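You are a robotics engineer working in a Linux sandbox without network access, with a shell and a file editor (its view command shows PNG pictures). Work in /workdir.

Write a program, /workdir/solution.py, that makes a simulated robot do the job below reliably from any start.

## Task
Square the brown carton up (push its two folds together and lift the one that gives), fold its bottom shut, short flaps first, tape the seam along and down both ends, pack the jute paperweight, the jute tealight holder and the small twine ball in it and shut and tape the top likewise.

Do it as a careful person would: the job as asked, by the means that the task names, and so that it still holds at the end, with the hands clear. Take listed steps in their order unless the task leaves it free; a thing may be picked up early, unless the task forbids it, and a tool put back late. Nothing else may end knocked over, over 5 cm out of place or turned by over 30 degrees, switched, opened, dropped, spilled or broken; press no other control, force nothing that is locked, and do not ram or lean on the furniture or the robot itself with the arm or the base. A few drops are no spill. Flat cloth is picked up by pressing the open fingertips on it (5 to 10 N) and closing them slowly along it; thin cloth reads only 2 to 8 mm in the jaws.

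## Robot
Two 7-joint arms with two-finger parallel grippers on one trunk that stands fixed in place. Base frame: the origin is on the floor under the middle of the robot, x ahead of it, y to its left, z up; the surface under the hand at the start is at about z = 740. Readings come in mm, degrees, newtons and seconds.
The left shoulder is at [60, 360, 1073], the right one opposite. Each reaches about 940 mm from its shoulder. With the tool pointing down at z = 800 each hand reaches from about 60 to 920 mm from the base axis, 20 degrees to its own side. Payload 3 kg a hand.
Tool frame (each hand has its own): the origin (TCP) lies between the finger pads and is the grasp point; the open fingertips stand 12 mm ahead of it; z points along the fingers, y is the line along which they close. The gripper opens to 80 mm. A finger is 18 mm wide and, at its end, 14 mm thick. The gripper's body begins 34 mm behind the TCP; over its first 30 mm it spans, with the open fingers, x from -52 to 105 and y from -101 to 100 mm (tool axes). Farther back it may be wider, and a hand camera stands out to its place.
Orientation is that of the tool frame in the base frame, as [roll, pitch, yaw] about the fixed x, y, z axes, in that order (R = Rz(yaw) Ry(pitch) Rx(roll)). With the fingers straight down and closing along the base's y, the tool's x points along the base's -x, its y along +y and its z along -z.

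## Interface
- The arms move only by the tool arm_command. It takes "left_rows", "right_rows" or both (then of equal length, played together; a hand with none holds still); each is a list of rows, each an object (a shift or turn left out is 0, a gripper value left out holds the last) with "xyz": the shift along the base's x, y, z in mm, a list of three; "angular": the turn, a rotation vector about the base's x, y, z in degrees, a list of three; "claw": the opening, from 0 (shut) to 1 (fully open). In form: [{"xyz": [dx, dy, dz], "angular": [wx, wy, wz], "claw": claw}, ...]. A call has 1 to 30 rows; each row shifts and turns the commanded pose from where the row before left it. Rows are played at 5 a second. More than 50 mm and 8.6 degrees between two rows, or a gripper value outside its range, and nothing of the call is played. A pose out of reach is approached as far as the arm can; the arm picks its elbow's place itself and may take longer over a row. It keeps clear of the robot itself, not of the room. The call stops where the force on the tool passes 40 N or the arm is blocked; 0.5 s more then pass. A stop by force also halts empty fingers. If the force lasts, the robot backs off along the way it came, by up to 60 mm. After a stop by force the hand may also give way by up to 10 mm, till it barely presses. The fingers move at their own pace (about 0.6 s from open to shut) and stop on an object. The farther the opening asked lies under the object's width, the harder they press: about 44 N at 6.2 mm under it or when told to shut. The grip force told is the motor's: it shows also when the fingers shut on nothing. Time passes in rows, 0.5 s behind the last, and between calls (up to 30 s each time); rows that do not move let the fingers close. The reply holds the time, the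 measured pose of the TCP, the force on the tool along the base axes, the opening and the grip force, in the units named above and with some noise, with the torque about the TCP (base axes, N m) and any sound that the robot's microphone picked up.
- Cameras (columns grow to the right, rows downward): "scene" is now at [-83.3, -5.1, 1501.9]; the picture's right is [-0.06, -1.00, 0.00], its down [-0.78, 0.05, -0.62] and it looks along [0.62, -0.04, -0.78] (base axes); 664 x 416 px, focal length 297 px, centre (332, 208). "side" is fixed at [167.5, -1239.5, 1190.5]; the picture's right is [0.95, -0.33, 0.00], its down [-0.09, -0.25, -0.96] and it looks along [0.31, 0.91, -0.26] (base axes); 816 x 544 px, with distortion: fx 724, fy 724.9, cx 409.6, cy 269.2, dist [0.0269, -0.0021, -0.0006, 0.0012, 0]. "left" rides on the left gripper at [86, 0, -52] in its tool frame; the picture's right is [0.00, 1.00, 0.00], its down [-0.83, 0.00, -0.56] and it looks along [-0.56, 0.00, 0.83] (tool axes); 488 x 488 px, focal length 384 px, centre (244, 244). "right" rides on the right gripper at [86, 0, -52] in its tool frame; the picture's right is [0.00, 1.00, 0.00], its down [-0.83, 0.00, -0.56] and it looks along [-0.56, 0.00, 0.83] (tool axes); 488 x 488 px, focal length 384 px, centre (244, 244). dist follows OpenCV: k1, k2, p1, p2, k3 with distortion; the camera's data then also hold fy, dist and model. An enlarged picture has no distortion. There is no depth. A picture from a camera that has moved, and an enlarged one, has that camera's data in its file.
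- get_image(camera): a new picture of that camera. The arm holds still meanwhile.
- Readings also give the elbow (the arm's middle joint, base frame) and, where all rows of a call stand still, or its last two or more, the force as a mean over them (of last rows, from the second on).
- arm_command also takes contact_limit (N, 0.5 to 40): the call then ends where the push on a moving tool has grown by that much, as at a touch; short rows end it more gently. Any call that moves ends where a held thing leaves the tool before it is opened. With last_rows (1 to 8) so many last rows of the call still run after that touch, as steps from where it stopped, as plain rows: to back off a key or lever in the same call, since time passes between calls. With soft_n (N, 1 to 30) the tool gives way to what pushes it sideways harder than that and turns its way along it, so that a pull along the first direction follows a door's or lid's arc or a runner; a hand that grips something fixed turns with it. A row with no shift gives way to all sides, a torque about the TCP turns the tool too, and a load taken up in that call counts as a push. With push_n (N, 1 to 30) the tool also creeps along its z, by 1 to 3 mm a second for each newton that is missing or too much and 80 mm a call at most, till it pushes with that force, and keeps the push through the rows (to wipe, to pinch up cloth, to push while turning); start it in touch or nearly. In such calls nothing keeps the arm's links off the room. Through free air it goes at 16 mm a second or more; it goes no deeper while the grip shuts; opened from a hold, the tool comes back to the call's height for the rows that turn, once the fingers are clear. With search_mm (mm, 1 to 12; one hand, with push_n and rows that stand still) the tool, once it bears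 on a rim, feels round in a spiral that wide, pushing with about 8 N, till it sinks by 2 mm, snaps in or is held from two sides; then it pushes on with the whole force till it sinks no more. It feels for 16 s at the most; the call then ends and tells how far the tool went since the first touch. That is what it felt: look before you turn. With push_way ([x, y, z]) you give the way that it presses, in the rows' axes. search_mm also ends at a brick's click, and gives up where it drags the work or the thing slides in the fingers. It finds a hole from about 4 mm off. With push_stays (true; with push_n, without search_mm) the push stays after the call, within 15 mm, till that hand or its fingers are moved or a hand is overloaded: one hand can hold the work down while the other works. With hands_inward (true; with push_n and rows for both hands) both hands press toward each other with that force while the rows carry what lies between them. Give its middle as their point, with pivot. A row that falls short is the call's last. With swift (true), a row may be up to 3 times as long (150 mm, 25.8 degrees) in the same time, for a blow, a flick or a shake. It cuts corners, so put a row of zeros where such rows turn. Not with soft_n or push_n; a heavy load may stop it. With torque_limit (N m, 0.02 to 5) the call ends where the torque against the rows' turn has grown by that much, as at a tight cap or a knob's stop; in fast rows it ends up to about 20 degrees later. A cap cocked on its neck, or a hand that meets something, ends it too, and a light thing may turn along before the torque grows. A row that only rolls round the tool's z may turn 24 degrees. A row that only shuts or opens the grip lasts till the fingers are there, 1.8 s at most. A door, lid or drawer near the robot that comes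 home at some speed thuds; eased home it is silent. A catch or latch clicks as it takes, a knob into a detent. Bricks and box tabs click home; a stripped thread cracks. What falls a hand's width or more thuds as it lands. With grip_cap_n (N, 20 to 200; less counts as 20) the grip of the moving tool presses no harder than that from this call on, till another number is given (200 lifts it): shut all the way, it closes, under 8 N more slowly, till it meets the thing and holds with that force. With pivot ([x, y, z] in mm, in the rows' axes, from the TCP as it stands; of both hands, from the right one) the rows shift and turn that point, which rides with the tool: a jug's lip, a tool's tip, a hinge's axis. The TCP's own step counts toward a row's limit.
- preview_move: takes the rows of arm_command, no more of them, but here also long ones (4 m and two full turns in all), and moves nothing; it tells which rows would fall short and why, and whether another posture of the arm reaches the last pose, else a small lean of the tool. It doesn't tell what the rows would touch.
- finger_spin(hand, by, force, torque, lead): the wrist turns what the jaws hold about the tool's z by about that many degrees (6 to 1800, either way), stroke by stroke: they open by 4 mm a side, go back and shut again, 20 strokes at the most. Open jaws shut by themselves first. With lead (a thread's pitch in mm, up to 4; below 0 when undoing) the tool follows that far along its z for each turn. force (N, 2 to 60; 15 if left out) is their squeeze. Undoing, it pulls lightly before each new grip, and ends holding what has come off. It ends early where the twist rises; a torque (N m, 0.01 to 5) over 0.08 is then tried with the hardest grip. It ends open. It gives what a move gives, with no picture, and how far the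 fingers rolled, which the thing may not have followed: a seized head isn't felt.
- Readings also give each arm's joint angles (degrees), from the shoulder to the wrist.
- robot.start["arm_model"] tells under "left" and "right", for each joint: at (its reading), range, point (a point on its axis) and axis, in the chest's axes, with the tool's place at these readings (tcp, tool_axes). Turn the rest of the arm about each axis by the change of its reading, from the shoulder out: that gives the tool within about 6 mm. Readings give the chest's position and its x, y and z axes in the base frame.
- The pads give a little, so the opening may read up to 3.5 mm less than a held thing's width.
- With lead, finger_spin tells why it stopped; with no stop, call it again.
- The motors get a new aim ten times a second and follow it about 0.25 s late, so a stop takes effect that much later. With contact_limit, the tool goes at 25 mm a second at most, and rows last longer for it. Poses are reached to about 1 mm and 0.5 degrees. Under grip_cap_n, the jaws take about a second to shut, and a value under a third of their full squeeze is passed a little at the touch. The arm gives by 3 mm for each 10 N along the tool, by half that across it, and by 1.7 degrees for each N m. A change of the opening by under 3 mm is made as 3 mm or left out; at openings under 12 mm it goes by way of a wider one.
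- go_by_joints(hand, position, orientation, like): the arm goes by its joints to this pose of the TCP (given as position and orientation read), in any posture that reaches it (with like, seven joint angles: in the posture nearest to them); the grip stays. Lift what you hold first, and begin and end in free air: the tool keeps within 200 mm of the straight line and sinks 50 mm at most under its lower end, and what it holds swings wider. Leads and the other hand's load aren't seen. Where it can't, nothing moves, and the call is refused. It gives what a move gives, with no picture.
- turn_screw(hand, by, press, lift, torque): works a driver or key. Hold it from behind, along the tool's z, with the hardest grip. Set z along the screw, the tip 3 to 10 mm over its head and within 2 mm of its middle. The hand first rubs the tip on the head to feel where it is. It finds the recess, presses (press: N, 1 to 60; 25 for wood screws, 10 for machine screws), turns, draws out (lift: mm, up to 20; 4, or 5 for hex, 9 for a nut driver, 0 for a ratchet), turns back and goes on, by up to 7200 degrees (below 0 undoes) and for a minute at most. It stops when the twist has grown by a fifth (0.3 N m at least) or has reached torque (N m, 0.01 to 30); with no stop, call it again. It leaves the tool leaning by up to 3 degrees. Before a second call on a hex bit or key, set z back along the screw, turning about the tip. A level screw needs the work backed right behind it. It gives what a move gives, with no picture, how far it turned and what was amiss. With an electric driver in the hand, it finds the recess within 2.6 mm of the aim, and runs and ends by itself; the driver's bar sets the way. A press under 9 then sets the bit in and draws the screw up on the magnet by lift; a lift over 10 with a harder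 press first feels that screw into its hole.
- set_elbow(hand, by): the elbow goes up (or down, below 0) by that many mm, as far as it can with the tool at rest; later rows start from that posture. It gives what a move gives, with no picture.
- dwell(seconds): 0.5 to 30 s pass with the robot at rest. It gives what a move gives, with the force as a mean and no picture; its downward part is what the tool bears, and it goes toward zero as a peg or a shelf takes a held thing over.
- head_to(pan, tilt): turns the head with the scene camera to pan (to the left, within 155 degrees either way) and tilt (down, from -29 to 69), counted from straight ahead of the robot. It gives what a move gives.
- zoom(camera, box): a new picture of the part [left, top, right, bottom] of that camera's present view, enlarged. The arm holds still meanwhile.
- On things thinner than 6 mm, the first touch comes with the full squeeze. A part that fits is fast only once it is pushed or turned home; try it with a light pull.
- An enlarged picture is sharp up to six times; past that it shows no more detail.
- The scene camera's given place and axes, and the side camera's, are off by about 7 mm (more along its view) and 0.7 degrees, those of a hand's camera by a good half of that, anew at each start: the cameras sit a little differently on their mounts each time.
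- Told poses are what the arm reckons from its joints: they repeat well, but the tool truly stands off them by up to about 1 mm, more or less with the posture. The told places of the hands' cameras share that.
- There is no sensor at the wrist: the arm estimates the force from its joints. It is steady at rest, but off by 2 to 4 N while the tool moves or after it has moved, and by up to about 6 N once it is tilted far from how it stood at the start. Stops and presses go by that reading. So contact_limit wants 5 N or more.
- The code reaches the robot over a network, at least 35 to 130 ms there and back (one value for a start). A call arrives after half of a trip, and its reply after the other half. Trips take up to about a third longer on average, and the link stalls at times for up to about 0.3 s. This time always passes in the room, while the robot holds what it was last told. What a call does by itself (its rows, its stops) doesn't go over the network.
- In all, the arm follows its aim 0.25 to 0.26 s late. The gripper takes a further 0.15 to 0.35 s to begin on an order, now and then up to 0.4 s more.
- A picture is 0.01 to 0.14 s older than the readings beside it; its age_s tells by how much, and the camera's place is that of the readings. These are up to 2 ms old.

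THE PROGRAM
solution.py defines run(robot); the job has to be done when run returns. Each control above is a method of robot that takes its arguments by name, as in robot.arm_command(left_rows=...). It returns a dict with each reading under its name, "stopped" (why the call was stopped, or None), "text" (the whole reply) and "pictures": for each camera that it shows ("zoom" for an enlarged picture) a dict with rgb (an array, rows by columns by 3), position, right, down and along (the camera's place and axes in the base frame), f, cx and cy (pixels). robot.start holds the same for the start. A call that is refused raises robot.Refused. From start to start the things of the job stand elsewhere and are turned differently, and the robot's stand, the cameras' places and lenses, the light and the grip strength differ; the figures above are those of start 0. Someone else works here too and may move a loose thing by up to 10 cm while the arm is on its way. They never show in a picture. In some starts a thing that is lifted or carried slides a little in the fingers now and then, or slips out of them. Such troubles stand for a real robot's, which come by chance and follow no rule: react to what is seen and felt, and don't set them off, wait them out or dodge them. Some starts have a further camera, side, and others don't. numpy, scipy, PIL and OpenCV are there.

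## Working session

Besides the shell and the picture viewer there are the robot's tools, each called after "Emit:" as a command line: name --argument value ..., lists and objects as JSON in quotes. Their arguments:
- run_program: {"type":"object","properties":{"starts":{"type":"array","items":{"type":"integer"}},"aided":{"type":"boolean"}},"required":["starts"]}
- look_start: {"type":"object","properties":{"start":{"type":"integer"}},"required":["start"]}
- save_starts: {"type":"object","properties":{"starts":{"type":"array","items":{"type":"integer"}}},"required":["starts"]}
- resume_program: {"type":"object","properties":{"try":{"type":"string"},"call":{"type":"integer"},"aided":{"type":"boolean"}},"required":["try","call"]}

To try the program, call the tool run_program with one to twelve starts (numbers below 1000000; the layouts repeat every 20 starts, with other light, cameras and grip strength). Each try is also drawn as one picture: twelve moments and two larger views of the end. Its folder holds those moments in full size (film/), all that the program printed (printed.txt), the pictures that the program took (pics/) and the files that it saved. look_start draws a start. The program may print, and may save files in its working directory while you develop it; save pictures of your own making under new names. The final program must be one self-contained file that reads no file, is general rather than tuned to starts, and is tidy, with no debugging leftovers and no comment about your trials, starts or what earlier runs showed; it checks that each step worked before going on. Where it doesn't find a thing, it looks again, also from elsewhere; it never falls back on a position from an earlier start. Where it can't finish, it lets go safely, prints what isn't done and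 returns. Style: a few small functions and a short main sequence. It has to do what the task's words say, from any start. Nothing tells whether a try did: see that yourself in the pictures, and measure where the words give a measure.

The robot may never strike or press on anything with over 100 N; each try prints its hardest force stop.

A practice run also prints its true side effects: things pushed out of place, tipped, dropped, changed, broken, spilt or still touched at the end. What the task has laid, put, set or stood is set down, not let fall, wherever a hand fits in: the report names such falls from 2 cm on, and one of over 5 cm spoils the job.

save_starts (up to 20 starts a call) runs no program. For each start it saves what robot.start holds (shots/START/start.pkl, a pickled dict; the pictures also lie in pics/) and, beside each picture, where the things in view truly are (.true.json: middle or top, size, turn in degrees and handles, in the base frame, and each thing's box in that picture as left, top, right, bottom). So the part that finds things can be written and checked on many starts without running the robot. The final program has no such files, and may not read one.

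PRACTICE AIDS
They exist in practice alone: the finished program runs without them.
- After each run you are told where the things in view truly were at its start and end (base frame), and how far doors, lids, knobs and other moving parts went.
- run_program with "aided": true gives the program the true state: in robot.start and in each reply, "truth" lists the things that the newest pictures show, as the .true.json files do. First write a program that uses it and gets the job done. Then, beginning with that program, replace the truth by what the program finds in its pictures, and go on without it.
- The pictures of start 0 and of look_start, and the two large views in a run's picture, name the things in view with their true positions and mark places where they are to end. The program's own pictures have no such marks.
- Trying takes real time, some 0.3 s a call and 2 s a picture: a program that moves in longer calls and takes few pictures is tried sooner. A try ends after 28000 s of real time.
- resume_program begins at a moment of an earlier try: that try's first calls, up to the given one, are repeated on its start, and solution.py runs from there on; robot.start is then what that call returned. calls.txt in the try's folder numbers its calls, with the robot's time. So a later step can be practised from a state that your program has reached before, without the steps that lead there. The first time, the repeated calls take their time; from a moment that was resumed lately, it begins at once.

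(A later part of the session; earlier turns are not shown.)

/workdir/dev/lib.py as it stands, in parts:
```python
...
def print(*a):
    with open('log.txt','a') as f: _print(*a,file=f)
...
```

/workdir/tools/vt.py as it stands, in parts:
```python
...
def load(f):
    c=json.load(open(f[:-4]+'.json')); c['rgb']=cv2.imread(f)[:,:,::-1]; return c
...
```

```bash
cd /workdir; cp solution.py dev/sol_065.py
awk '$1>=56 && $1<=65' runs/065_start11/log.txt | cut -c1-160; echo; awk '$1>=208 && $1<=238 || /fit tape/' runs/065_start12/log.txt | grep -v "look:\|view:\|dwe" | cut -c1-130 | tail -24; echo; awk '$1>=378 && $1<=386' runs/065_start8/log.txt | cut -c1-120; grep -E "^(385|386) " runs/065_start8/joints.txt | cut -c1-60; python3 - <<'E'
import json,numpy as np
L=json.load(open('/workdir/tools/layouts.json'))
for k,v in L.items():
    print(k,[int(np.hypot(t[0]-60,t[1]-360)) for t in v['things'].values()],'gun',np.round(v['gun']).astype(int),end=' | ')
E
```

```text
56 slide_clear:536 dwe L[493 -39 772] F[0 1 1] w60.0 R[434 -230 773] F[0 1 0] w60.0 | C[467 -126 742] y-107 t0
57 slide_clear:538 arm L[493 -39 769] F[0 1 1] w60.0 | C[467 -126 742] y-107 t0
58 slide_clear:538 arm L[493 -39 767] F[1 1 1] w60.0 | C[467 -126 742] y-107 t0
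59 slide_clear:538 arm L[493 -39 764] F[1 1 0] w60.0 | C[467 -126 742] y-107 t0
60 slide_clear:538 arm L[494 -39 761] F[-1 2 0] w60.0 | C[467 -126 742] y-107 t0
61 slide_clear:538 arm L[494 -39 761] F[-2 4 6] w60.0 | C[467 -126 742] y-108 t0
62 slide_clear:538 arm R[434 -230 771] F[1 1 0] w60.0 | C[467 -126 742] y-108 t0
63 slide_clear:538 arm R[434 -229 768] F[1 1 1] w60.0 | C[467 -126 742] y-108 t0
64 slide_clear:538 arm R[434 -230 766] F[0 1 2] w60.0 | C[467 -126 742] y-108 t0 STOP stopped in row 3 (right hand): the force on the tool passed its limit at 4
65 let_go:932 dwe L[494 -40 761] F[-1 1 0] w60.0 R[434 -230 766] F[0 1 2] w60.0 | C[467 -126 742] y-108 t0

   fit tape gun 0.86 [ 582. -554.  770.    0.    0.] err [-8.9 24.6  0.   0.4  0. ]
   fit tape gun 0.78 [ 591. -582.  766.   -0.    0.] err [ 1.  -2.5 -5.  -0.4  0. ]
   fit tape gun 0.81 [ 591. -581.  766.   -0.    0.] err [ 0.9 -2.1 -5.  -0.4  0. ]
208 roll:762 arm R[405 -524 1004] F[2 0 -1] w0.0 | bbf=52 Fbf=87 C[298 -171 876] y-89 t90 STOP stopped in row 4 (right hand): the 
209 put_gun_back:799 arm R[405 -524 1080] F[0 -1 0] w0.0 | bbf=52 Fbf=87 C[298 -171 876] y-89 t90
210 put_gun_back:799 go_ R[351 -599 1080] F[1 1 1] w0.0 | bbf=52 Fbf=87 C[298 -171 876] y-89 t90
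211 put_gun_back:799 arm R[350 -600 1081] F[2 1 0] w0.0 | bbf=52 Fbf=87 C[298 -171 876] y-89 t90
213 let_go:933 arm R[350 -600 1081] F[2 1 0] w16.0 | bbf=52 Fbf=87 C[298 -171 876] y-89 t90
214 let_go:934 arm R[350 -601 1111] F[0 0 0] w16.0 | bbf=52 Fbf=87 C[298 -171 876] y-89 t90
215 let_go:936 arm R[349 -601 1110] F[0 0 0] w16.0 | bbf=52 Fbf=87 C[298 -171 876] y-89 t90
216 let_go:936 go_ R[350 -600 1080] F[2 0 0] w16.0 | bbf=52 Fbf=87 C[298 -171 876] y-89 t90
217 let_go:936 arm R[350 -599 1081] F[2 1 1] w16.0 | bbf=52 Fbf=87 C[298 -171 876] y-89 t90
219 let_go:933 arm L[303 -132 908] F[3 -2 2] w80.0 | bbf=52 Fbf=87 C[298 -171 876] y-89 t90
220 let_go:934 arm L[280 -125 926] F[2 -3 -1] w79.8 | bbf=52 Fbf=57 lbf=88 rbf=88 C[290 -169 876] y-89 t90
221 let_go:936 arm L[280 -125 1078] F[1 -2 -2] w79.7 | bbf=52 Fbf=53 lbf=88 rbf=88 C[290 -169 876] y-89 t90
222 let_go:936 go_ L[350 600 1080] F[0 -1 1] w79.7 | rbf=88 C[290 -169 876] y-89 t90
223 let_go:936 arm L[350 600 1080] F[-1 -1 0] w79.7 | rbf=88 C[290 -169 876] y-89 t90
   fit tape gun 0.36 [ 573. -588.  773.   20.    0.] err [ 16.5 -85.4   2.  -42.8   0. ]
233 take_gun:739 arm R[390 -620 923] F[1 -1 2] w44.0 | rbf=88 C[290 -169 876] y-89 t90
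234 take_gun:740 arm R[391 -620 854] F[1 0 1] w44.0 | rbf=88 C[290 -169 876] y-89 t90
235 take_gun:741 arm R[390 -619 778] F[2 -2 2] w44.0 | rbf=88 C[290 -169 876] y-89 t90
236 take_gun:742 arm R[390 -619 773] F[1 -1 1] w44.0 | rbf=88 C[290 -169 876] y-89 t90
237 take_gun:743 arm R[390 -619 773] F[1 -2 1] w0.0 | rbf=88 C[290 -169 876] y-89 t90
   fit tape gun 0.36 [ 570. -602.  772.   13.    0.] err [ 13.4 -99.8   1.6 -49.7   0. ]

378 look:379 dwe L[594 -150 1077] F[0 -1 0] w80.0 R[351 -600 1080] F[1 0 -2] w40.0 | pap[610 -65 764] C[673 -150 792] y-
379 view:370 get | pap[610 -65 764] C[673 -150 792] y-91 t90
380 look:378 arm L[727 113 979] F[-1 0 1] w80.0 | pap[610 -65 764] C[673 -150 792] y-91 t90
381 look:379 dwe L[727 112 980] F[-1 -1 0] w80.0 R[351 -600 1080] F[1 1 -1] w40.0 | pap[610 -65 764] C[673 -150 792] y-9
382 view:370 get | pap[610 -65 764] C[673 -150 792] y-91 t90
383 look:378 arm L[751 76 980] F[0 -1 0] w80.0 | pap[610 -65 764] C[673 -150 792] y-91 t90
384 look:379 dwe L[751 77 980] F[0 -1 0] w80.0 R[350 -600 1080] F[2 0 -1] w40.0 | pap[610 -65 764] C[673 -150 792] y-91 
385 view:370 get | pap[610 -65 764] C[673 -150 792] y-91 t90
386 pack:890 arm L[763 66 961] F[-2 -1 0] w80.0 | pap[610 -65 764] C[673 -150 792] y-91 t90
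385 [18.6, 64.6, 7.6, 28.0, -1.6, 100.5, 22.4] [-14.2, -33.6
386 [19.2, 66.6, 6.9, 27.4, -0.7, 96.2, 31.2] [-14.2, -33.6,
0 [470, 543, 410] gun [ 623 -621    0] | 1 [381, 363, 423] gun [ 585 -529    0] | 2 [416, 369, 482] gun [ 613 -471   -6] | 3 [517, 436, 605] gun [ 645 -684    1] | 4 [692, 772, 616] gun [ 748 -626    1] | 5 [688, 625, 760] gun [ 901 -670    0] | 6 [431, 482, 398] gun [ 663 -594   13] | 7 [548, 636, 465] gun [ 638 -575    0] | 8 [734, 818, 654] gun [ 862 -584   18] | 9 [590, 498, 683] gun [ 779 -555    8] | 10 [616, 576, 669] gun [ 836 -638  -10] | 11 [429, 351, 515] gun [ 602 -586  -21] | 12 [536, 444, 629] gun [ 586 -569    1] | 13 [617, 663, 584] gun [ 716 -702  -13] | 14 [530, 630, 430] gun [ 692 -530    1] | 15 [476, 562, 396] gun [ 590 -578    0] | 16 [597, 661, 543] gun [ 582 -655   -6] | 17 [617, 544, 696] gun [ 698 -629   -3] | 18 [514, 589, 449] gun [ 620 -538   18] | 19 [626, 717, 538] gun [ 690 -592    5] | 
```

View /workdir/runs/065_start12/film.png

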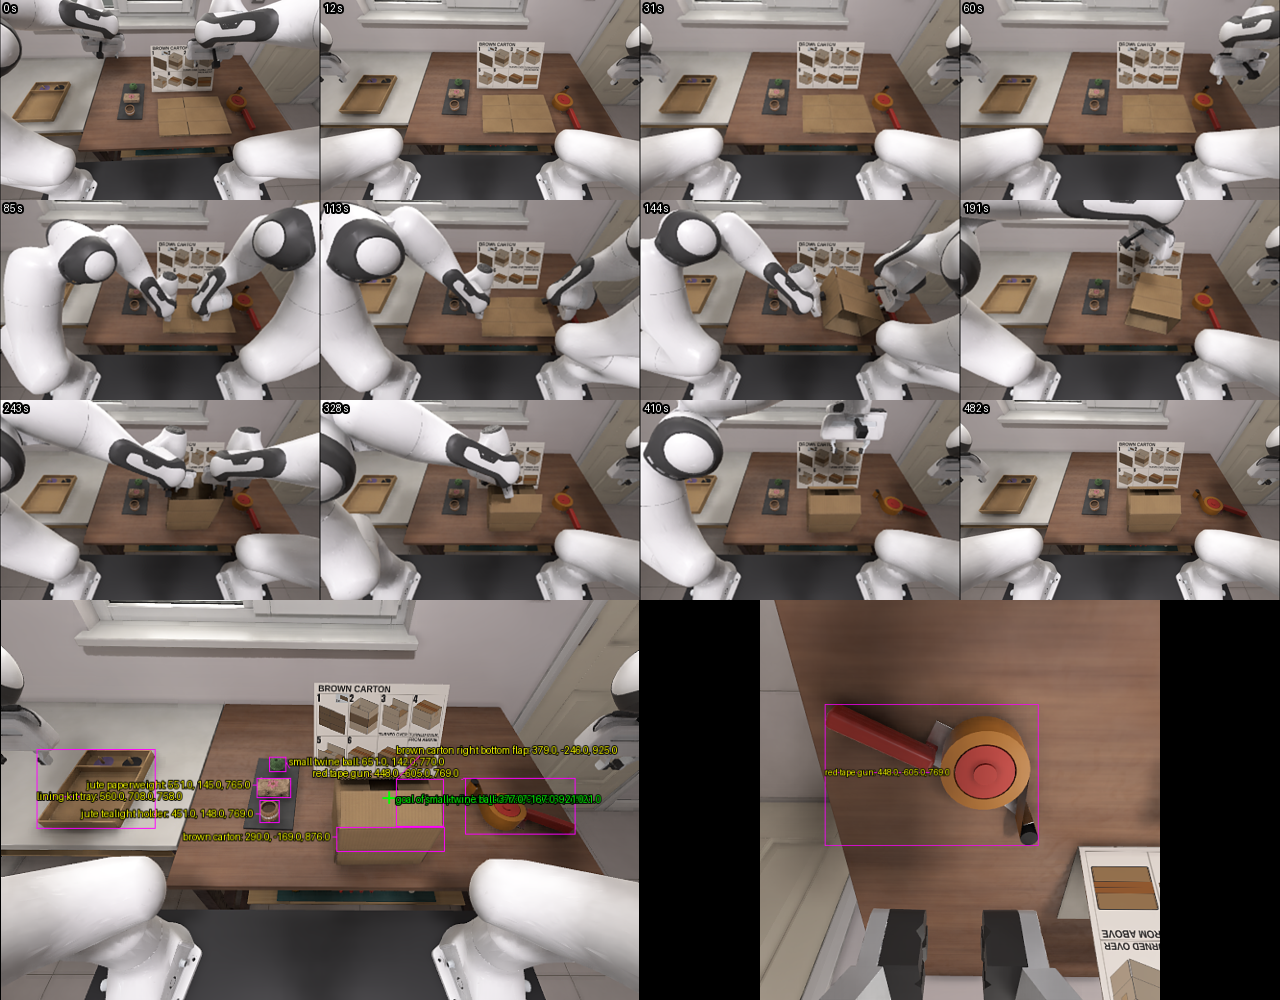

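```bash
cd /workdir && wc -l final/*.py && cat final/a_core.py
```

```text
  223 final/a_core.py
  157 final/b_eyes.py
  117 final/b_fit.py
  415 final/c_steps.py
   35 final/d_job.py
   71 final/shim.py
    5 final/z_aided.py
   17 final/z_exp.py
   10 final/z_main.py
    5 final/z_res.py
 1055 total
"""Square a flat carton up, shut and tape its bottom, pack three things, shut and tape its top.

Poses are 4 x 4 matrices in mm. A carton's frame has x along its seam (to the robot's right),
y across it (away from the robot) and z up; a gun's has its origin in the roller, x from the
handle to the roller and y towards the roll of tape.
"""
from contextlib import suppress
from functools import partial

import cv2
import numpy as np
from scipy.optimize import least_squares
from scipy.spatial.transform import Rotation

X, Y, Z = np.eye(3)
LEFT, RIGHT = HANDS = ("left", "right")
SIDE = {LEFT: -1, RIGHT: 1}

TABLE = 740.0
LONG, SHORT, WALL, FLAP = 240.0, 170.0, 101.0, 85.0
END, FLANK = 123.5, 88.5                    # from the carton's middle to its outer faces
RIM_BOTTOM, RIM_TOP = 927.0, 843.5          # height of the long flaps' creases, on end and upright
GUN_HEIGHT = TABLE + 30.5                   # of the roller's middle when the gun lies on the table
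TIP, ROLLER = 12.0, 12.5                    # fingertips ahead of the TCP; radius of the gun's roller


class Trouble(Exception):
    """A step did not go as it should."""


def require(condition, complaint):
    if not condition:
        raise Trouble(complaint)


# ---------------------------------------------------------------- geometry

def vec(*values):
    return np.array(values, float)


def unit(vector):
    return vector / np.linalg.norm(vector)


def lean(start, towards, degrees):
    """The direction `start`, turned by some degrees towards another at right angles to it."""
    return start * np.cos(np.radians(degrees)) + towards * np.sin(np.radians(degrees))


def rigid(point=(0, 0, 0), rotation=np.eye(3)):
    pose = np.eye(4)
    pose[:3, :3], pose[:3, 3] = rotation, point
    return pose


def shift(x=0, y=0, z=0):
    return rigid((x, y, z))


def spin(axis, degrees):
    return rigid(rotation=Rotation.from_rotvec(axis * degrees, degrees=True).as_matrix())


def place(x, y, z, yaw):
    return shift(x, y, z) @ spin(Z, yaw)


def carried(pose, points):
    return points @ pose[:3, :3].T + pose[:3, 3]


def yaw_of(pose):
    return np.degrees(np.arctan2(pose[1, 0], pose[0, 0]))


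def tool(point, along, camera):
    """A hand with its TCP at `point`, its fingers `along` and its camera towards `camera`."""
    camera = unit(camera - along * (camera @ along))
    return rigid(point, np.column_stack([camera, np.cross(along, camera), along]))


def step_between(start, end):
    """The shift and the rotation vector (degrees) from one pose to another."""
    turn = Rotation.from_matrix(end[:3, :3] @ start[:3, :3].T)
    return end[:3, 3] - start[:3, 3], turn.as_rotvec(degrees=True)


def blend(start, end, share):
    move, turn = step_between(start, end)
    return rigid(start[:3, 3] + move * share, spin(turn, share)[:3, :3] @ start[:3, :3])


def both(frame, pose_of, *values, **named):
    """One pose for each hand, from a function of the hand's side."""
    return {hand: frame @ pose_of(SIDE[hand], *values, **named) for hand in HANDS}


# ---------------------------------------------------------------- the arms

PARKED = {hand: tool(vec(350, -600 * SIDE[hand], 1080), -Z, -X) for hand in HANDS}
PARKED_JOINTS = [-13, -33, -25, 148, -15, 63, -27]


class Arms:
    """The robot, moved by absolute poses."""

    def __init__(self, robot):
        self.robot, self.readings, self.aim, self.heard = robot, dict(robot.start), {}, ""
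        self.settle()

    def call(self, control, **arguments):
        try:
            reply = getattr(self.robot, control)(**arguments)
        except self.robot.Refused as refusal:
            raise Trouble(f"a move was refused ({refusal})") from None
        self.readings.update(reply)
        self.heard += reply["text"].partition("heard:")[2].partition("\n")[0]
        return reply

    def pose(self, hand):
        turn = Rotation.from_euler("xyz", self.readings[hand + "_orientation"], degrees=True)
        return rigid(self.readings[hand + "_position"], turn.as_matrix())

    def force(self, hand):
        return vec(*self.readings[hand + "_force"])

    def width(self, hand):
        return self.readings[hand + "_gripper_width"]

    def wait(self, seconds=0.5):
        self.call("dwell", seconds=seconds)

    def settle(self, *hands):
        """Take the measured poses as the aims; only right for hands that touch nothing."""
        self.wait()
        self.aim.update({hand: self.pose(hand) for hand in hands or HANDS})

    def grip(self, opening, *hands, force=200):
        rows = {hand + "_rows": [{"claw": opening / 80}] for hand in hands}
        require(any(not self.call("arm_command", **rows, grip_cap_n=force)["stopped"] for _ in range(2)),
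                "the jaws were stopped")

    def move(self, *stages, step=40, turn=7, jaws=None, exact=True, **options):
        """Go in straight lines through stages, each {hand: pose}, by `step` mm a row at most.

        Low over the table a hand sinks so slowly that it cannot strike hard.
        """
        aims, rows = dict(self.aim), []
        for stage in stages:
            steps = {hand: step_between(aims[hand], pose) for hand, pose in stage.items()}
            count = int(np.ceil(max(max(np.linalg.norm(move) / step, np.linalg.norm(by) / turn, 0.1,
                                        -move[2] / 14 * (stage[hand][2, 3] < 1030))
                                    for hand, (move, by) in steps.items())))
            rows += [{hand: {"xyz": (move / count).tolist(), "angular": (by / count).tolist()}
                      for hand, (move, by) in steps.items()}] * count
            aims.update(stage)
        hands = [hand for hand in HANDS if any(hand in stage for stage in stages)]
        claw = {} if jaws is None else {"claw": jaws / 80}
        for first in range(0, len(rows), 30):
            played = {hand + "_rows": [{**row.get(hand, {}), **claw} for row in rows[first:first + 30]]
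                      for hand in hands}
            stopped = self.call("arm_command", **played, **options)["stopped"]
            if stopped:
                break
        if stopped or "push_n" in options:
            aims.update({hand: self.pose(hand) for hand in hands})
        self.aim = aims
        require(not stopped or "contact_limit" in options, f"the arm was stopped ({stopped})")
        for hand in hands:
            move, by = map(np.linalg.norm, step_between(self.aim[hand], self.pose(hand)))
            require(move < 15 and by < 8 or not exact, f"the {hand} hand fell short")
        return stopped

    def go(self, hand, *poses, **options):
        return self.move(*({hand: pose} for pose in poses), **options)

    def rise(self, height, *hands, **options):
        self.move({hand: shift(z=height) @ self.aim[hand] for hand in hands}, **options)

    def press(self, hand, way, give, point=(0, 0, 0), reach=32):
        """Push along `way` till a point that rides with the tool lags by `give` mm or lags no further.

        The arm's lag tells small forces better than the force reading does. Returns how far the aim went.
        """
        start, depth, lags = self.aim[hand], 0.0, [0, 0]
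        while True:
            lags.append(way @ ((self.aim[hand] - self.pose(hand)) @ vec(*point, 1))[:3])
            if lags[-1] > give - 0.5 or give / 2 < lags[-1] < lags[-3] + 0.4:
                return depth
            depth += give - lags[-1]
            require(depth < reach, f"the {hand} hand met nothing to press on")
            self.go(hand, *[rigid(way * depth) @ start] * 3, step=3)

    def swing(self, hand, pose, joints):
        """Go to a pose in free air, in the posture nearest to `joints`; where refused, come nearer first."""
        angles = Rotation.from_matrix(pose[:3, :3]).as_euler("xyz", degrees=True)
        for _ in range(3):
            with suppress(Trouble):
                self.call("go_by_joints", hand=hand, position=pose[:3, 3].tolist(),
                          orientation=angles.tolist(), like=joints)
                self.aim[hand] = self.pose(hand)
                break
            self.go(hand, blend(self.aim[hand], pose, 0.5), exact=False)
        self.go(hand, pose)

    def put_back(self, hand, grip):
        """Set what a hand still holds down where it was taken."""
        if self.width(hand) > 15:
            self.settle(hand)
            self.rise(max(0, 1030 - self.aim[hand][2, 3]), hand)
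            self.go(hand, shift(z=240) @ grip, shift(z=45) @ grip)
            self.go(hand, grip, contact_limit=12)
            self.grip(min(80, self.width(hand) + 22), hand)
        self.park(hand)

    def park(self, *hands):
        """Go straight up over everything on the table, then aside."""
        hands = [hand for hand in hands if np.linalg.norm(self.aim[hand] - PARKED[hand]) > 10]
        for hand in hands:
            self.rise(max(0, 1080 - self.aim[hand][2, 3]), hand, exact=False)
        for hand in hands:
            self.swing(hand, PARKED[hand], PARKED_JOINTS)
```

```bash
cd /workdir && cat final/b_fit.py
```

```text
# ---------------------------------------------------------------- outlines in pictures

def hue(*weights):
    """What makes a thing stand out from its ground, as weights on log red, green and blue."""
    return lambda logs: logs @ np.float32(weights)


RED, GREEN, BROWN, GREY = hue(3, -3, 0), hue(-2, 3, -1), hue(4, 0, -4), hue(-4, 0, 4)
WOOD, LIT_WOOD, JUTE = hue(8, -12, 4), hue(9.3, -12, 4), hue(8, -6, -2)


def card(logs):
    """Yellower than the table, but not as orange as the roll of tape."""
    return hue(-4, 12, -8)(logs) - 2 * np.maximum(0, BROWN(logs) - 4.5)


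def prism(corners, bottom, top):
    return np.array([(x, y, z) for z in (bottom, top) for x, y in corners], float)


def block(length, width, bottom, top, x=0, y=0):
    return prism([(x + a * length / 2, y + b * width / 2) for a in (-1, 1) for b in (-1, 1)], bottom, top)


def drum(radius, bottom, top, x=0, y=0):
    return prism([(x, y) + radius * lean(X, Y, angle)[:2] for angle in range(0, 360, 20)], bottom, top)


class Shape:
    """Convex parts whose corners lie at `fixed` plus an arm that turns from `start` to `towards`."""

    def __init__(self, name, tint, *fixed, start=0, towards=0):
        self.name, self.tint, self.fixed, self.start, self.towards = name, tint, np.vstack(fixed), start, towards
        self.parts = np.split(np.arange(len(self.fixed)), np.cumsum([len(part) for part in fixed])[:-1])

    def corners(self, states):
        """The corners in the base frame for each state (x, y, z, yaw, angle of the arms)."""
        local = self.fixed + lean(self.start, self.towards, states[:, 4, None, None])
        return local @ Rotation.from_euler("z", states[:, 3:4], degrees=True).inv().as_matrix() + states[:, None, :3]


class View:
    """A picture, with its camera put right by `offset` along the camera's own axes."""

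    def __init__(self, picture, offset=(0, 0, 0)):
        self.axes = vec(picture["right"], picture["down"], picture["along"])
        self.eye = picture["position"] + vec(*offset) @ self.axes
        self.focal, self.centre = picture["f"], vec(picture["cx"], picture["cy"]) - 0.5
        self.rgb = np.float32(picture["rgb"])

    def project(self, points):
        local = (points - self.eye) @ self.axes.T
        return local[..., :2] / np.maximum(local[..., 2:], 1) * self.focal + self.centre

    def tinted(self, tint, blur):
        return cv2.GaussianBlur(tint(np.log(self.rgb + 6)), (0, 0), blur)

    @staticmethod
    def sample(image, pixels):
        return cv2.remap(image, np.float32(pixels), None, cv2.INTER_LINEAR, borderValue=np.nan)

    def contrast(self, shape, states, reach):
        """For each state, how well its outline parts the shape's tint from the ground, from -1 to 1."""
        pixels = self.project(shape.corners(states))
        hulls = [part[cv2.convexHull(np.float32(pixels[0, part]), returnPoints=False)[:, 0]] for part in shape.parts]
        starts, ends = np.concatenate(hulls), np.concatenate([np.roll(hull, -1) for hull in hulls])
        lengths = np.linalg.norm(pixels[0, ends] - pixels[0, starts], axis=1)
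        spots = np.interp(np.arange(0.5, 120) / 120 * lengths.sum(), np.r_[0, lengths.cumsum()], range(len(starts) + 1))
        edge = spots.astype(int)
        runs = pixels[:, ends[edge]] - pixels[:, starts[edge]]
        points = pixels[:, starts[edge]] + runs * (spots - edge)[:, None]
        inward = runs[..., ::-1] * (-reach, reach) / (np.linalg.norm(runs, axis=2, keepdims=True) + 1e-6)
        image = self.tinted(shape.tint, reach / 2)
        steps = self.sample(image, points + inward) - self.sample(image, points - inward)
        return np.nan_to_num(np.tanh(steps)).mean(axis=1)

    def fit(self, shape, guess, spread):
        """The state within `spread` of the guess whose outline fits best, and how well it does."""
        random, guess, spread = np.random.default_rng(0), vec(*guess), vec(*spread)
        size = np.ptp(shape.fixed, axis=0)[:2].max()
        reach = min(spread[0] / 5, size / 6, 20) * self.focal / np.linalg.norm(guess[:3] - self.eye)
        states = guess + random.uniform(-1, 1, (15000, 5)) * spread * np.repeat([0, 0.25, 1], [1, 2999, 12000])[:, None]
        for turn in range(20):
            scores = self.contrast(shape, states, max(2.0, reach * 0.75 ** turn))
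            best = states[np.argsort(-scores)[:40]]
            base, plus, minus = best[random.integers(40, size=(3, 600))]
            states = np.vstack([best, np.clip(base + 0.8 * (plus - minus), guess - spread, guess + spread)])
        return best[0], scores.max()


def lying_tube(name):
    """The carton on a long wall, flat or opened; its arms are the short walls."""
    walls = np.repeat([0, SHORT + 1], 4)[:, None]
    return Shape(name, card, block(LONG + 1, WALL + 2 * FLAP, 0, 7), start=walls * X, towards=walls * Z)


def open_tube(rim):
    """The standing carton with its upper flaps up; its arms are the short walls."""
    walls = np.tile([-FLANK, FLANK], 4)[:, None]
    return Shape("open carton", card, block(2 * END, 0, TABLE - rim, FLAP - 1), start=walls * X, towards=walls * Y)


def folded_box(rim):
    """The standing carton with its upper flaps folded in; its arms are the long flaps."""
    creases, still = block(LONG, 2 * FLANK, 0, 0)[:4], np.zeros((8, 3))
    return Shape("folded carton", card, np.vstack([block(2 * END, 2 * FLANK, TABLE - rim, 1), creases]),
                 start=np.vstack([still, [FLAP * Z] * 4]), towards=np.vstack([still, -creases * Y * FLAP / FLANK]))


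FLAT, LYING = lying_tube("flat carton"), lying_tube("opened carton")
GUN = Shape("tape gun", RED, block(128, 22, -14, 14, -232, 33), drum(37, 27, 27, -105.3, 60))
BOARD = Shape("board", GREY, block(150, 300, 0, 9))
PAPERWEIGHT = Shape("jute paperweight", JUTE, block(99, 53, 3, 30))
HOLDER = Shape("jute tealight holder", JUTE, drum(27, 2, 39))
BALL = Shape("small twine ball", GREEN, np.vstack([drum(27, 15, 27), drum(17, 3, 39)]))
```

```bash
cd /workdir && cat final/b_eyes.py
```

```text
# ---------------------------------------------------------------- finding things

HAND_CAMERA = rigid((86, 0, -52), np.column_stack([Y, lean(-X, -Z, 34), lean(Z, -X, 34)]))
GOOD_FIT = 0.33
# The table that carton and hands need: half widths (second row) by the distance ahead of or behind the middle.
FLAT_ROOM = [85, 95, 145, 160], [252, 227, 227, -300]
WORK_ROOM = [35, 45, 95, 150, 160], [240, 152, 130, 45, -300]


def state_of(pose, angle=0):
    return vec(*pose[:3, 3], yaw_of(pose), angle)


def top_of(shape, state):
    corners = shape.corners(state[None])[0]
    return vec(*(corners.min(axis=0) + corners.max(axis=0))[:2] / 2, corners[:, 2].max())


class Eyes:
    """Finds things with the cameras, and keeps where they were last seen or put."""

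    def __init__(self, arms):
        self.arms, self.offsets = arms, {camera: (0, 0, 0) for camera in HANDS + ("scene",)}
        self.carton = self.gun_home = self.board = self.flat_place = self.work = None
        self.angle, self.touched, self.things = 2, False, {}

    def view(self, camera):
        return View(self.arms.call("get_image", camera=camera)["pictures"][camera], self.offsets[camera])

    def look(self, hand, target, distance, tilt=12, bearing=0):
        """A hand's picture of a point, from the robot's side of it or `bearing` degrees left of that."""
        self.arms.park(*set(HANDS) - {hand})
        back = lean(-X, Y, bearing)
        up, down = lean(Z, back, tilt), lean(-back, Z, tilt)
        camera = rigid(target + distance * up, np.column_stack([np.cross(up, down), down, -up]))
        self.arms.go(hand, camera @ np.linalg.inv(HAND_CAMERA), jaws=80, exact=False)
        self.arms.settle(hand)
        return self.view(hand)

    def search(self, shape, guess, turn, bend=0):
        """Look for a thing all round a guess with the head's camera."""
        for pan in (0, 25, -25):
            self.arms.call("head_to", pan=pan, tilt=52)
            state, score = self.view("scene").fit(shape, guess, (280, 280, 0, turn, bend))
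            if score > GOOD_FIT:
                return state
        raise Trouble(f"the {shape.name} was not found")

    def find(self, hand, shape, pose, angle=0, turn=25, bend=0, **viewpoint):
        """The pose and the angle of a thing, from a hand's picture that has it in the middle."""
        guess = state_of(pose, angle)
        for _ in range(4):
            view = self.look(hand, top_of(shape, guess), **viewpoint)
            state, score = view.fit(shape, guess, (110, 110, 5, turn, bend))
            state[2] = guess[2]
            if score < GOOD_FIT:
                self.arms.park(hand)
                state = self.search(shape, guess, turn, bend)
            elif np.linalg.norm(state[:2] - guess[:2]) < 35:
                return place(*state[:4]), state[4]
            guess = state
        raise Trouble(f"the {shape.name} could not be made out")

    def calibrate(self, hand, shape, pose, angle=0):
        """Learn how a hand's camera sits on its mount from three views of a thing of known height."""
        guess, self.offsets[hand] = state_of(pose, angle), (0, 0, 0)
        views = [self.look(hand, top_of(shape, guess), 400, bearing=bearing) for bearing in (-45, 0, 45)]
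        seen = np.concatenate([view.fit(shape, guess, (45, 45, 18, 8, 0))[0][:3] - guess[2] * Z for view in views])
        effects = np.vstack([np.column_stack([-view.axes.T, X, Y]) for view in views])
        answer = np.linalg.lstsq(effects, seen, rcond=None)[0]
        require(abs(effects @ answer - seen).max() < 4, f"the {hand} camera's views did not agree")
        self.offsets[hand] = answer[:3]
        self.arms.park(hand)
        return place(*answer[3:], *guess[2:4])

    def survey(self):
        """Find the carton, the gun and the board, and choose the places to work at."""
        self.arms.park(*HANDS)
        self.carton, self.gun_home, board = (place(*self.search(shape, guess, turn)[:4]) for shape, guess, turn in (
            (FLAT, (560, -120, TABLE, -90, 2), 45), (GUN, (700, -600, GUN_HEIGHT, 0, 0), 45),
            (BOARD, (580, 230, TABLE, 0, 0), 90)))
        self.board = self.calibrate(LEFT, BOARD, board)
        self.board = self.find(LEFT, BOARD, self.board, distance=400)[0]
        self.arms.park(LEFT)
        self.carton = self.calibrate(RIGHT, FLAT, self.carton, 2)
        self.things = dict.fromkeys((PAPERWEIGHT, HOLDER, BALL), self.board @ shift(z=9))
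        self.gun_home = self.gun()
        middle = (self.carton @ shift(85))[:3, 3]
        edge = self.table_edge(middle)
        x = max(385, edge + np.interp(edge, [420, 500], [80, 62]))
        y = np.interp(x, [400, 500, 505], [-170, -230, -150])
        self.work = place(x, self.free_spot(x, y, WORK_ROOM)[0], TABLE, -90)
        nearest = max(edge + 45, 375)
        choices = np.arange(nearest, max(nearest + 1, min(middle[0] - 25, 460)), 5)
        x = max(choices, key=lambda x: min(self.free_spot(x, 0, FLAT_ROOM)[1], 10) + x / 10)
        self.flat_place = place(x, self.free_spot(x, middle[1], FLAT_ROOM)[0], TABLE, -90) @ shift(-85)

    def table_edge(self, middle):
        """The x of the table's near edge, where the wood begins on both sides of the flat carton."""
        view = self.look(RIGHT, middle - 100 * X, 480)
        grid = middle + np.array([[(x, y, 0) for y in np.r_[-300:-210:3, 212:300:3]] for x in range(-350, -40, 2)])
        ahead, behind = view.project(grid + 4 * X), view.project(grid - 4 * X)
        wood, lit = view.tinted(WOOD, 1.5), view.tinted(LIT_WOOD, 1.5)
        steps = np.minimum(view.sample(lit, ahead) - view.sample(lit, behind),
                           view.sample(wood, ahead) - view.sample(wood, view.project(middle[None, None] + 30 * Y)))
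        steps = np.nan_to_num(np.tanh(steps)).mean(axis=1)
        require(steps.max() > 0.2, "the table's edge was not found")
        return grid[steps.argmax(), 0, 0]

    def free_spot(self, x, y, room):
        """The y nearest to the one given that leaves the room between gun and board, and the play there."""
        corners = BOARD.fixed[[0, 1, 3, 2]]
        board = carried(self.board, np.vstack(np.linspace(corners, np.roll(corners, 1, axis=0), 60)))
        gun = carried(self.gun_home, [*drum(53, 0, 0, -105.3, 60), *np.linspace((-298, 44, 0), (12, 20, 0), 30)])
        right = max(gun[:, 1] + np.interp(abs(gun[:, 0] - x) - 20, *room))
        left = min(board[:, 1] - np.interp(abs(board[:, 0] - x), *room))
        middle = (left + right) / 2
        return np.clip(y, min(right, middle), max(left, middle)), left - right

    def flat(self):
        self.carton = self.find(RIGHT, FLAT, self.carton, 2, distance=420)[0]
        return self.carton

    def lying(self):
        self.carton, self.angle = self.find(LEFT, LYING, self.carton, self.angle, bend=45,
                                            distance=380, tilt=30, bearing=60)
        return self.carton

    def open_box(self, hand=LEFT, bend=0):
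        self.carton, self.angle = self.find(hand, open_tube(self.carton[2, 3]), self.carton, self.angle,
                                            bend=bend, distance=320)
        return self.carton

    def shut_box(self):
        self.carton = self.find(LEFT, folded_box(self.carton[2, 3]), place(*self.carton[:3, 3], -120), 70,
                                turn=70, bend=20, distance=340)[0]
        return self.carton

    def check_tape(self, box):
        """See from each end that the strip runs along the seam and down that end."""
        for hand in HANDS:
            side = SIDE[hand]
            view = self.look(hand, carried(box, vec(60 * side, 0, 0)), 300, 42, -80 * side)
            spots = vec(*[(side * u, 0, 2) for u in range(10, 120, 20)], (side * END, 0, -12), (side * END, 0, -30), (side * END, 0, -50))
            logs = view.tinted(lambda logs: logs, 2)
            near, left, right, far = (view.sample(logs, view.project(carried(box, spots + v * Y))[None])[0] for v in (-42, -8, 8, 42))
            log("   tape", hand, (100 * np.linalg.norm(left + right - near - far, axis=1) / 2).astype(int))

    def gun(self):
        return self.find(RIGHT, GUN, self.gun_home, distance=330)[0]

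    def thing(self, shape):
        self.things[shape] = self.find(LEFT, shape, self.things[shape], turn=90 * (shape is PAPERWEIGHT),
                                       distance=280, tilt=20)[0]
        return self.things[shape]
```

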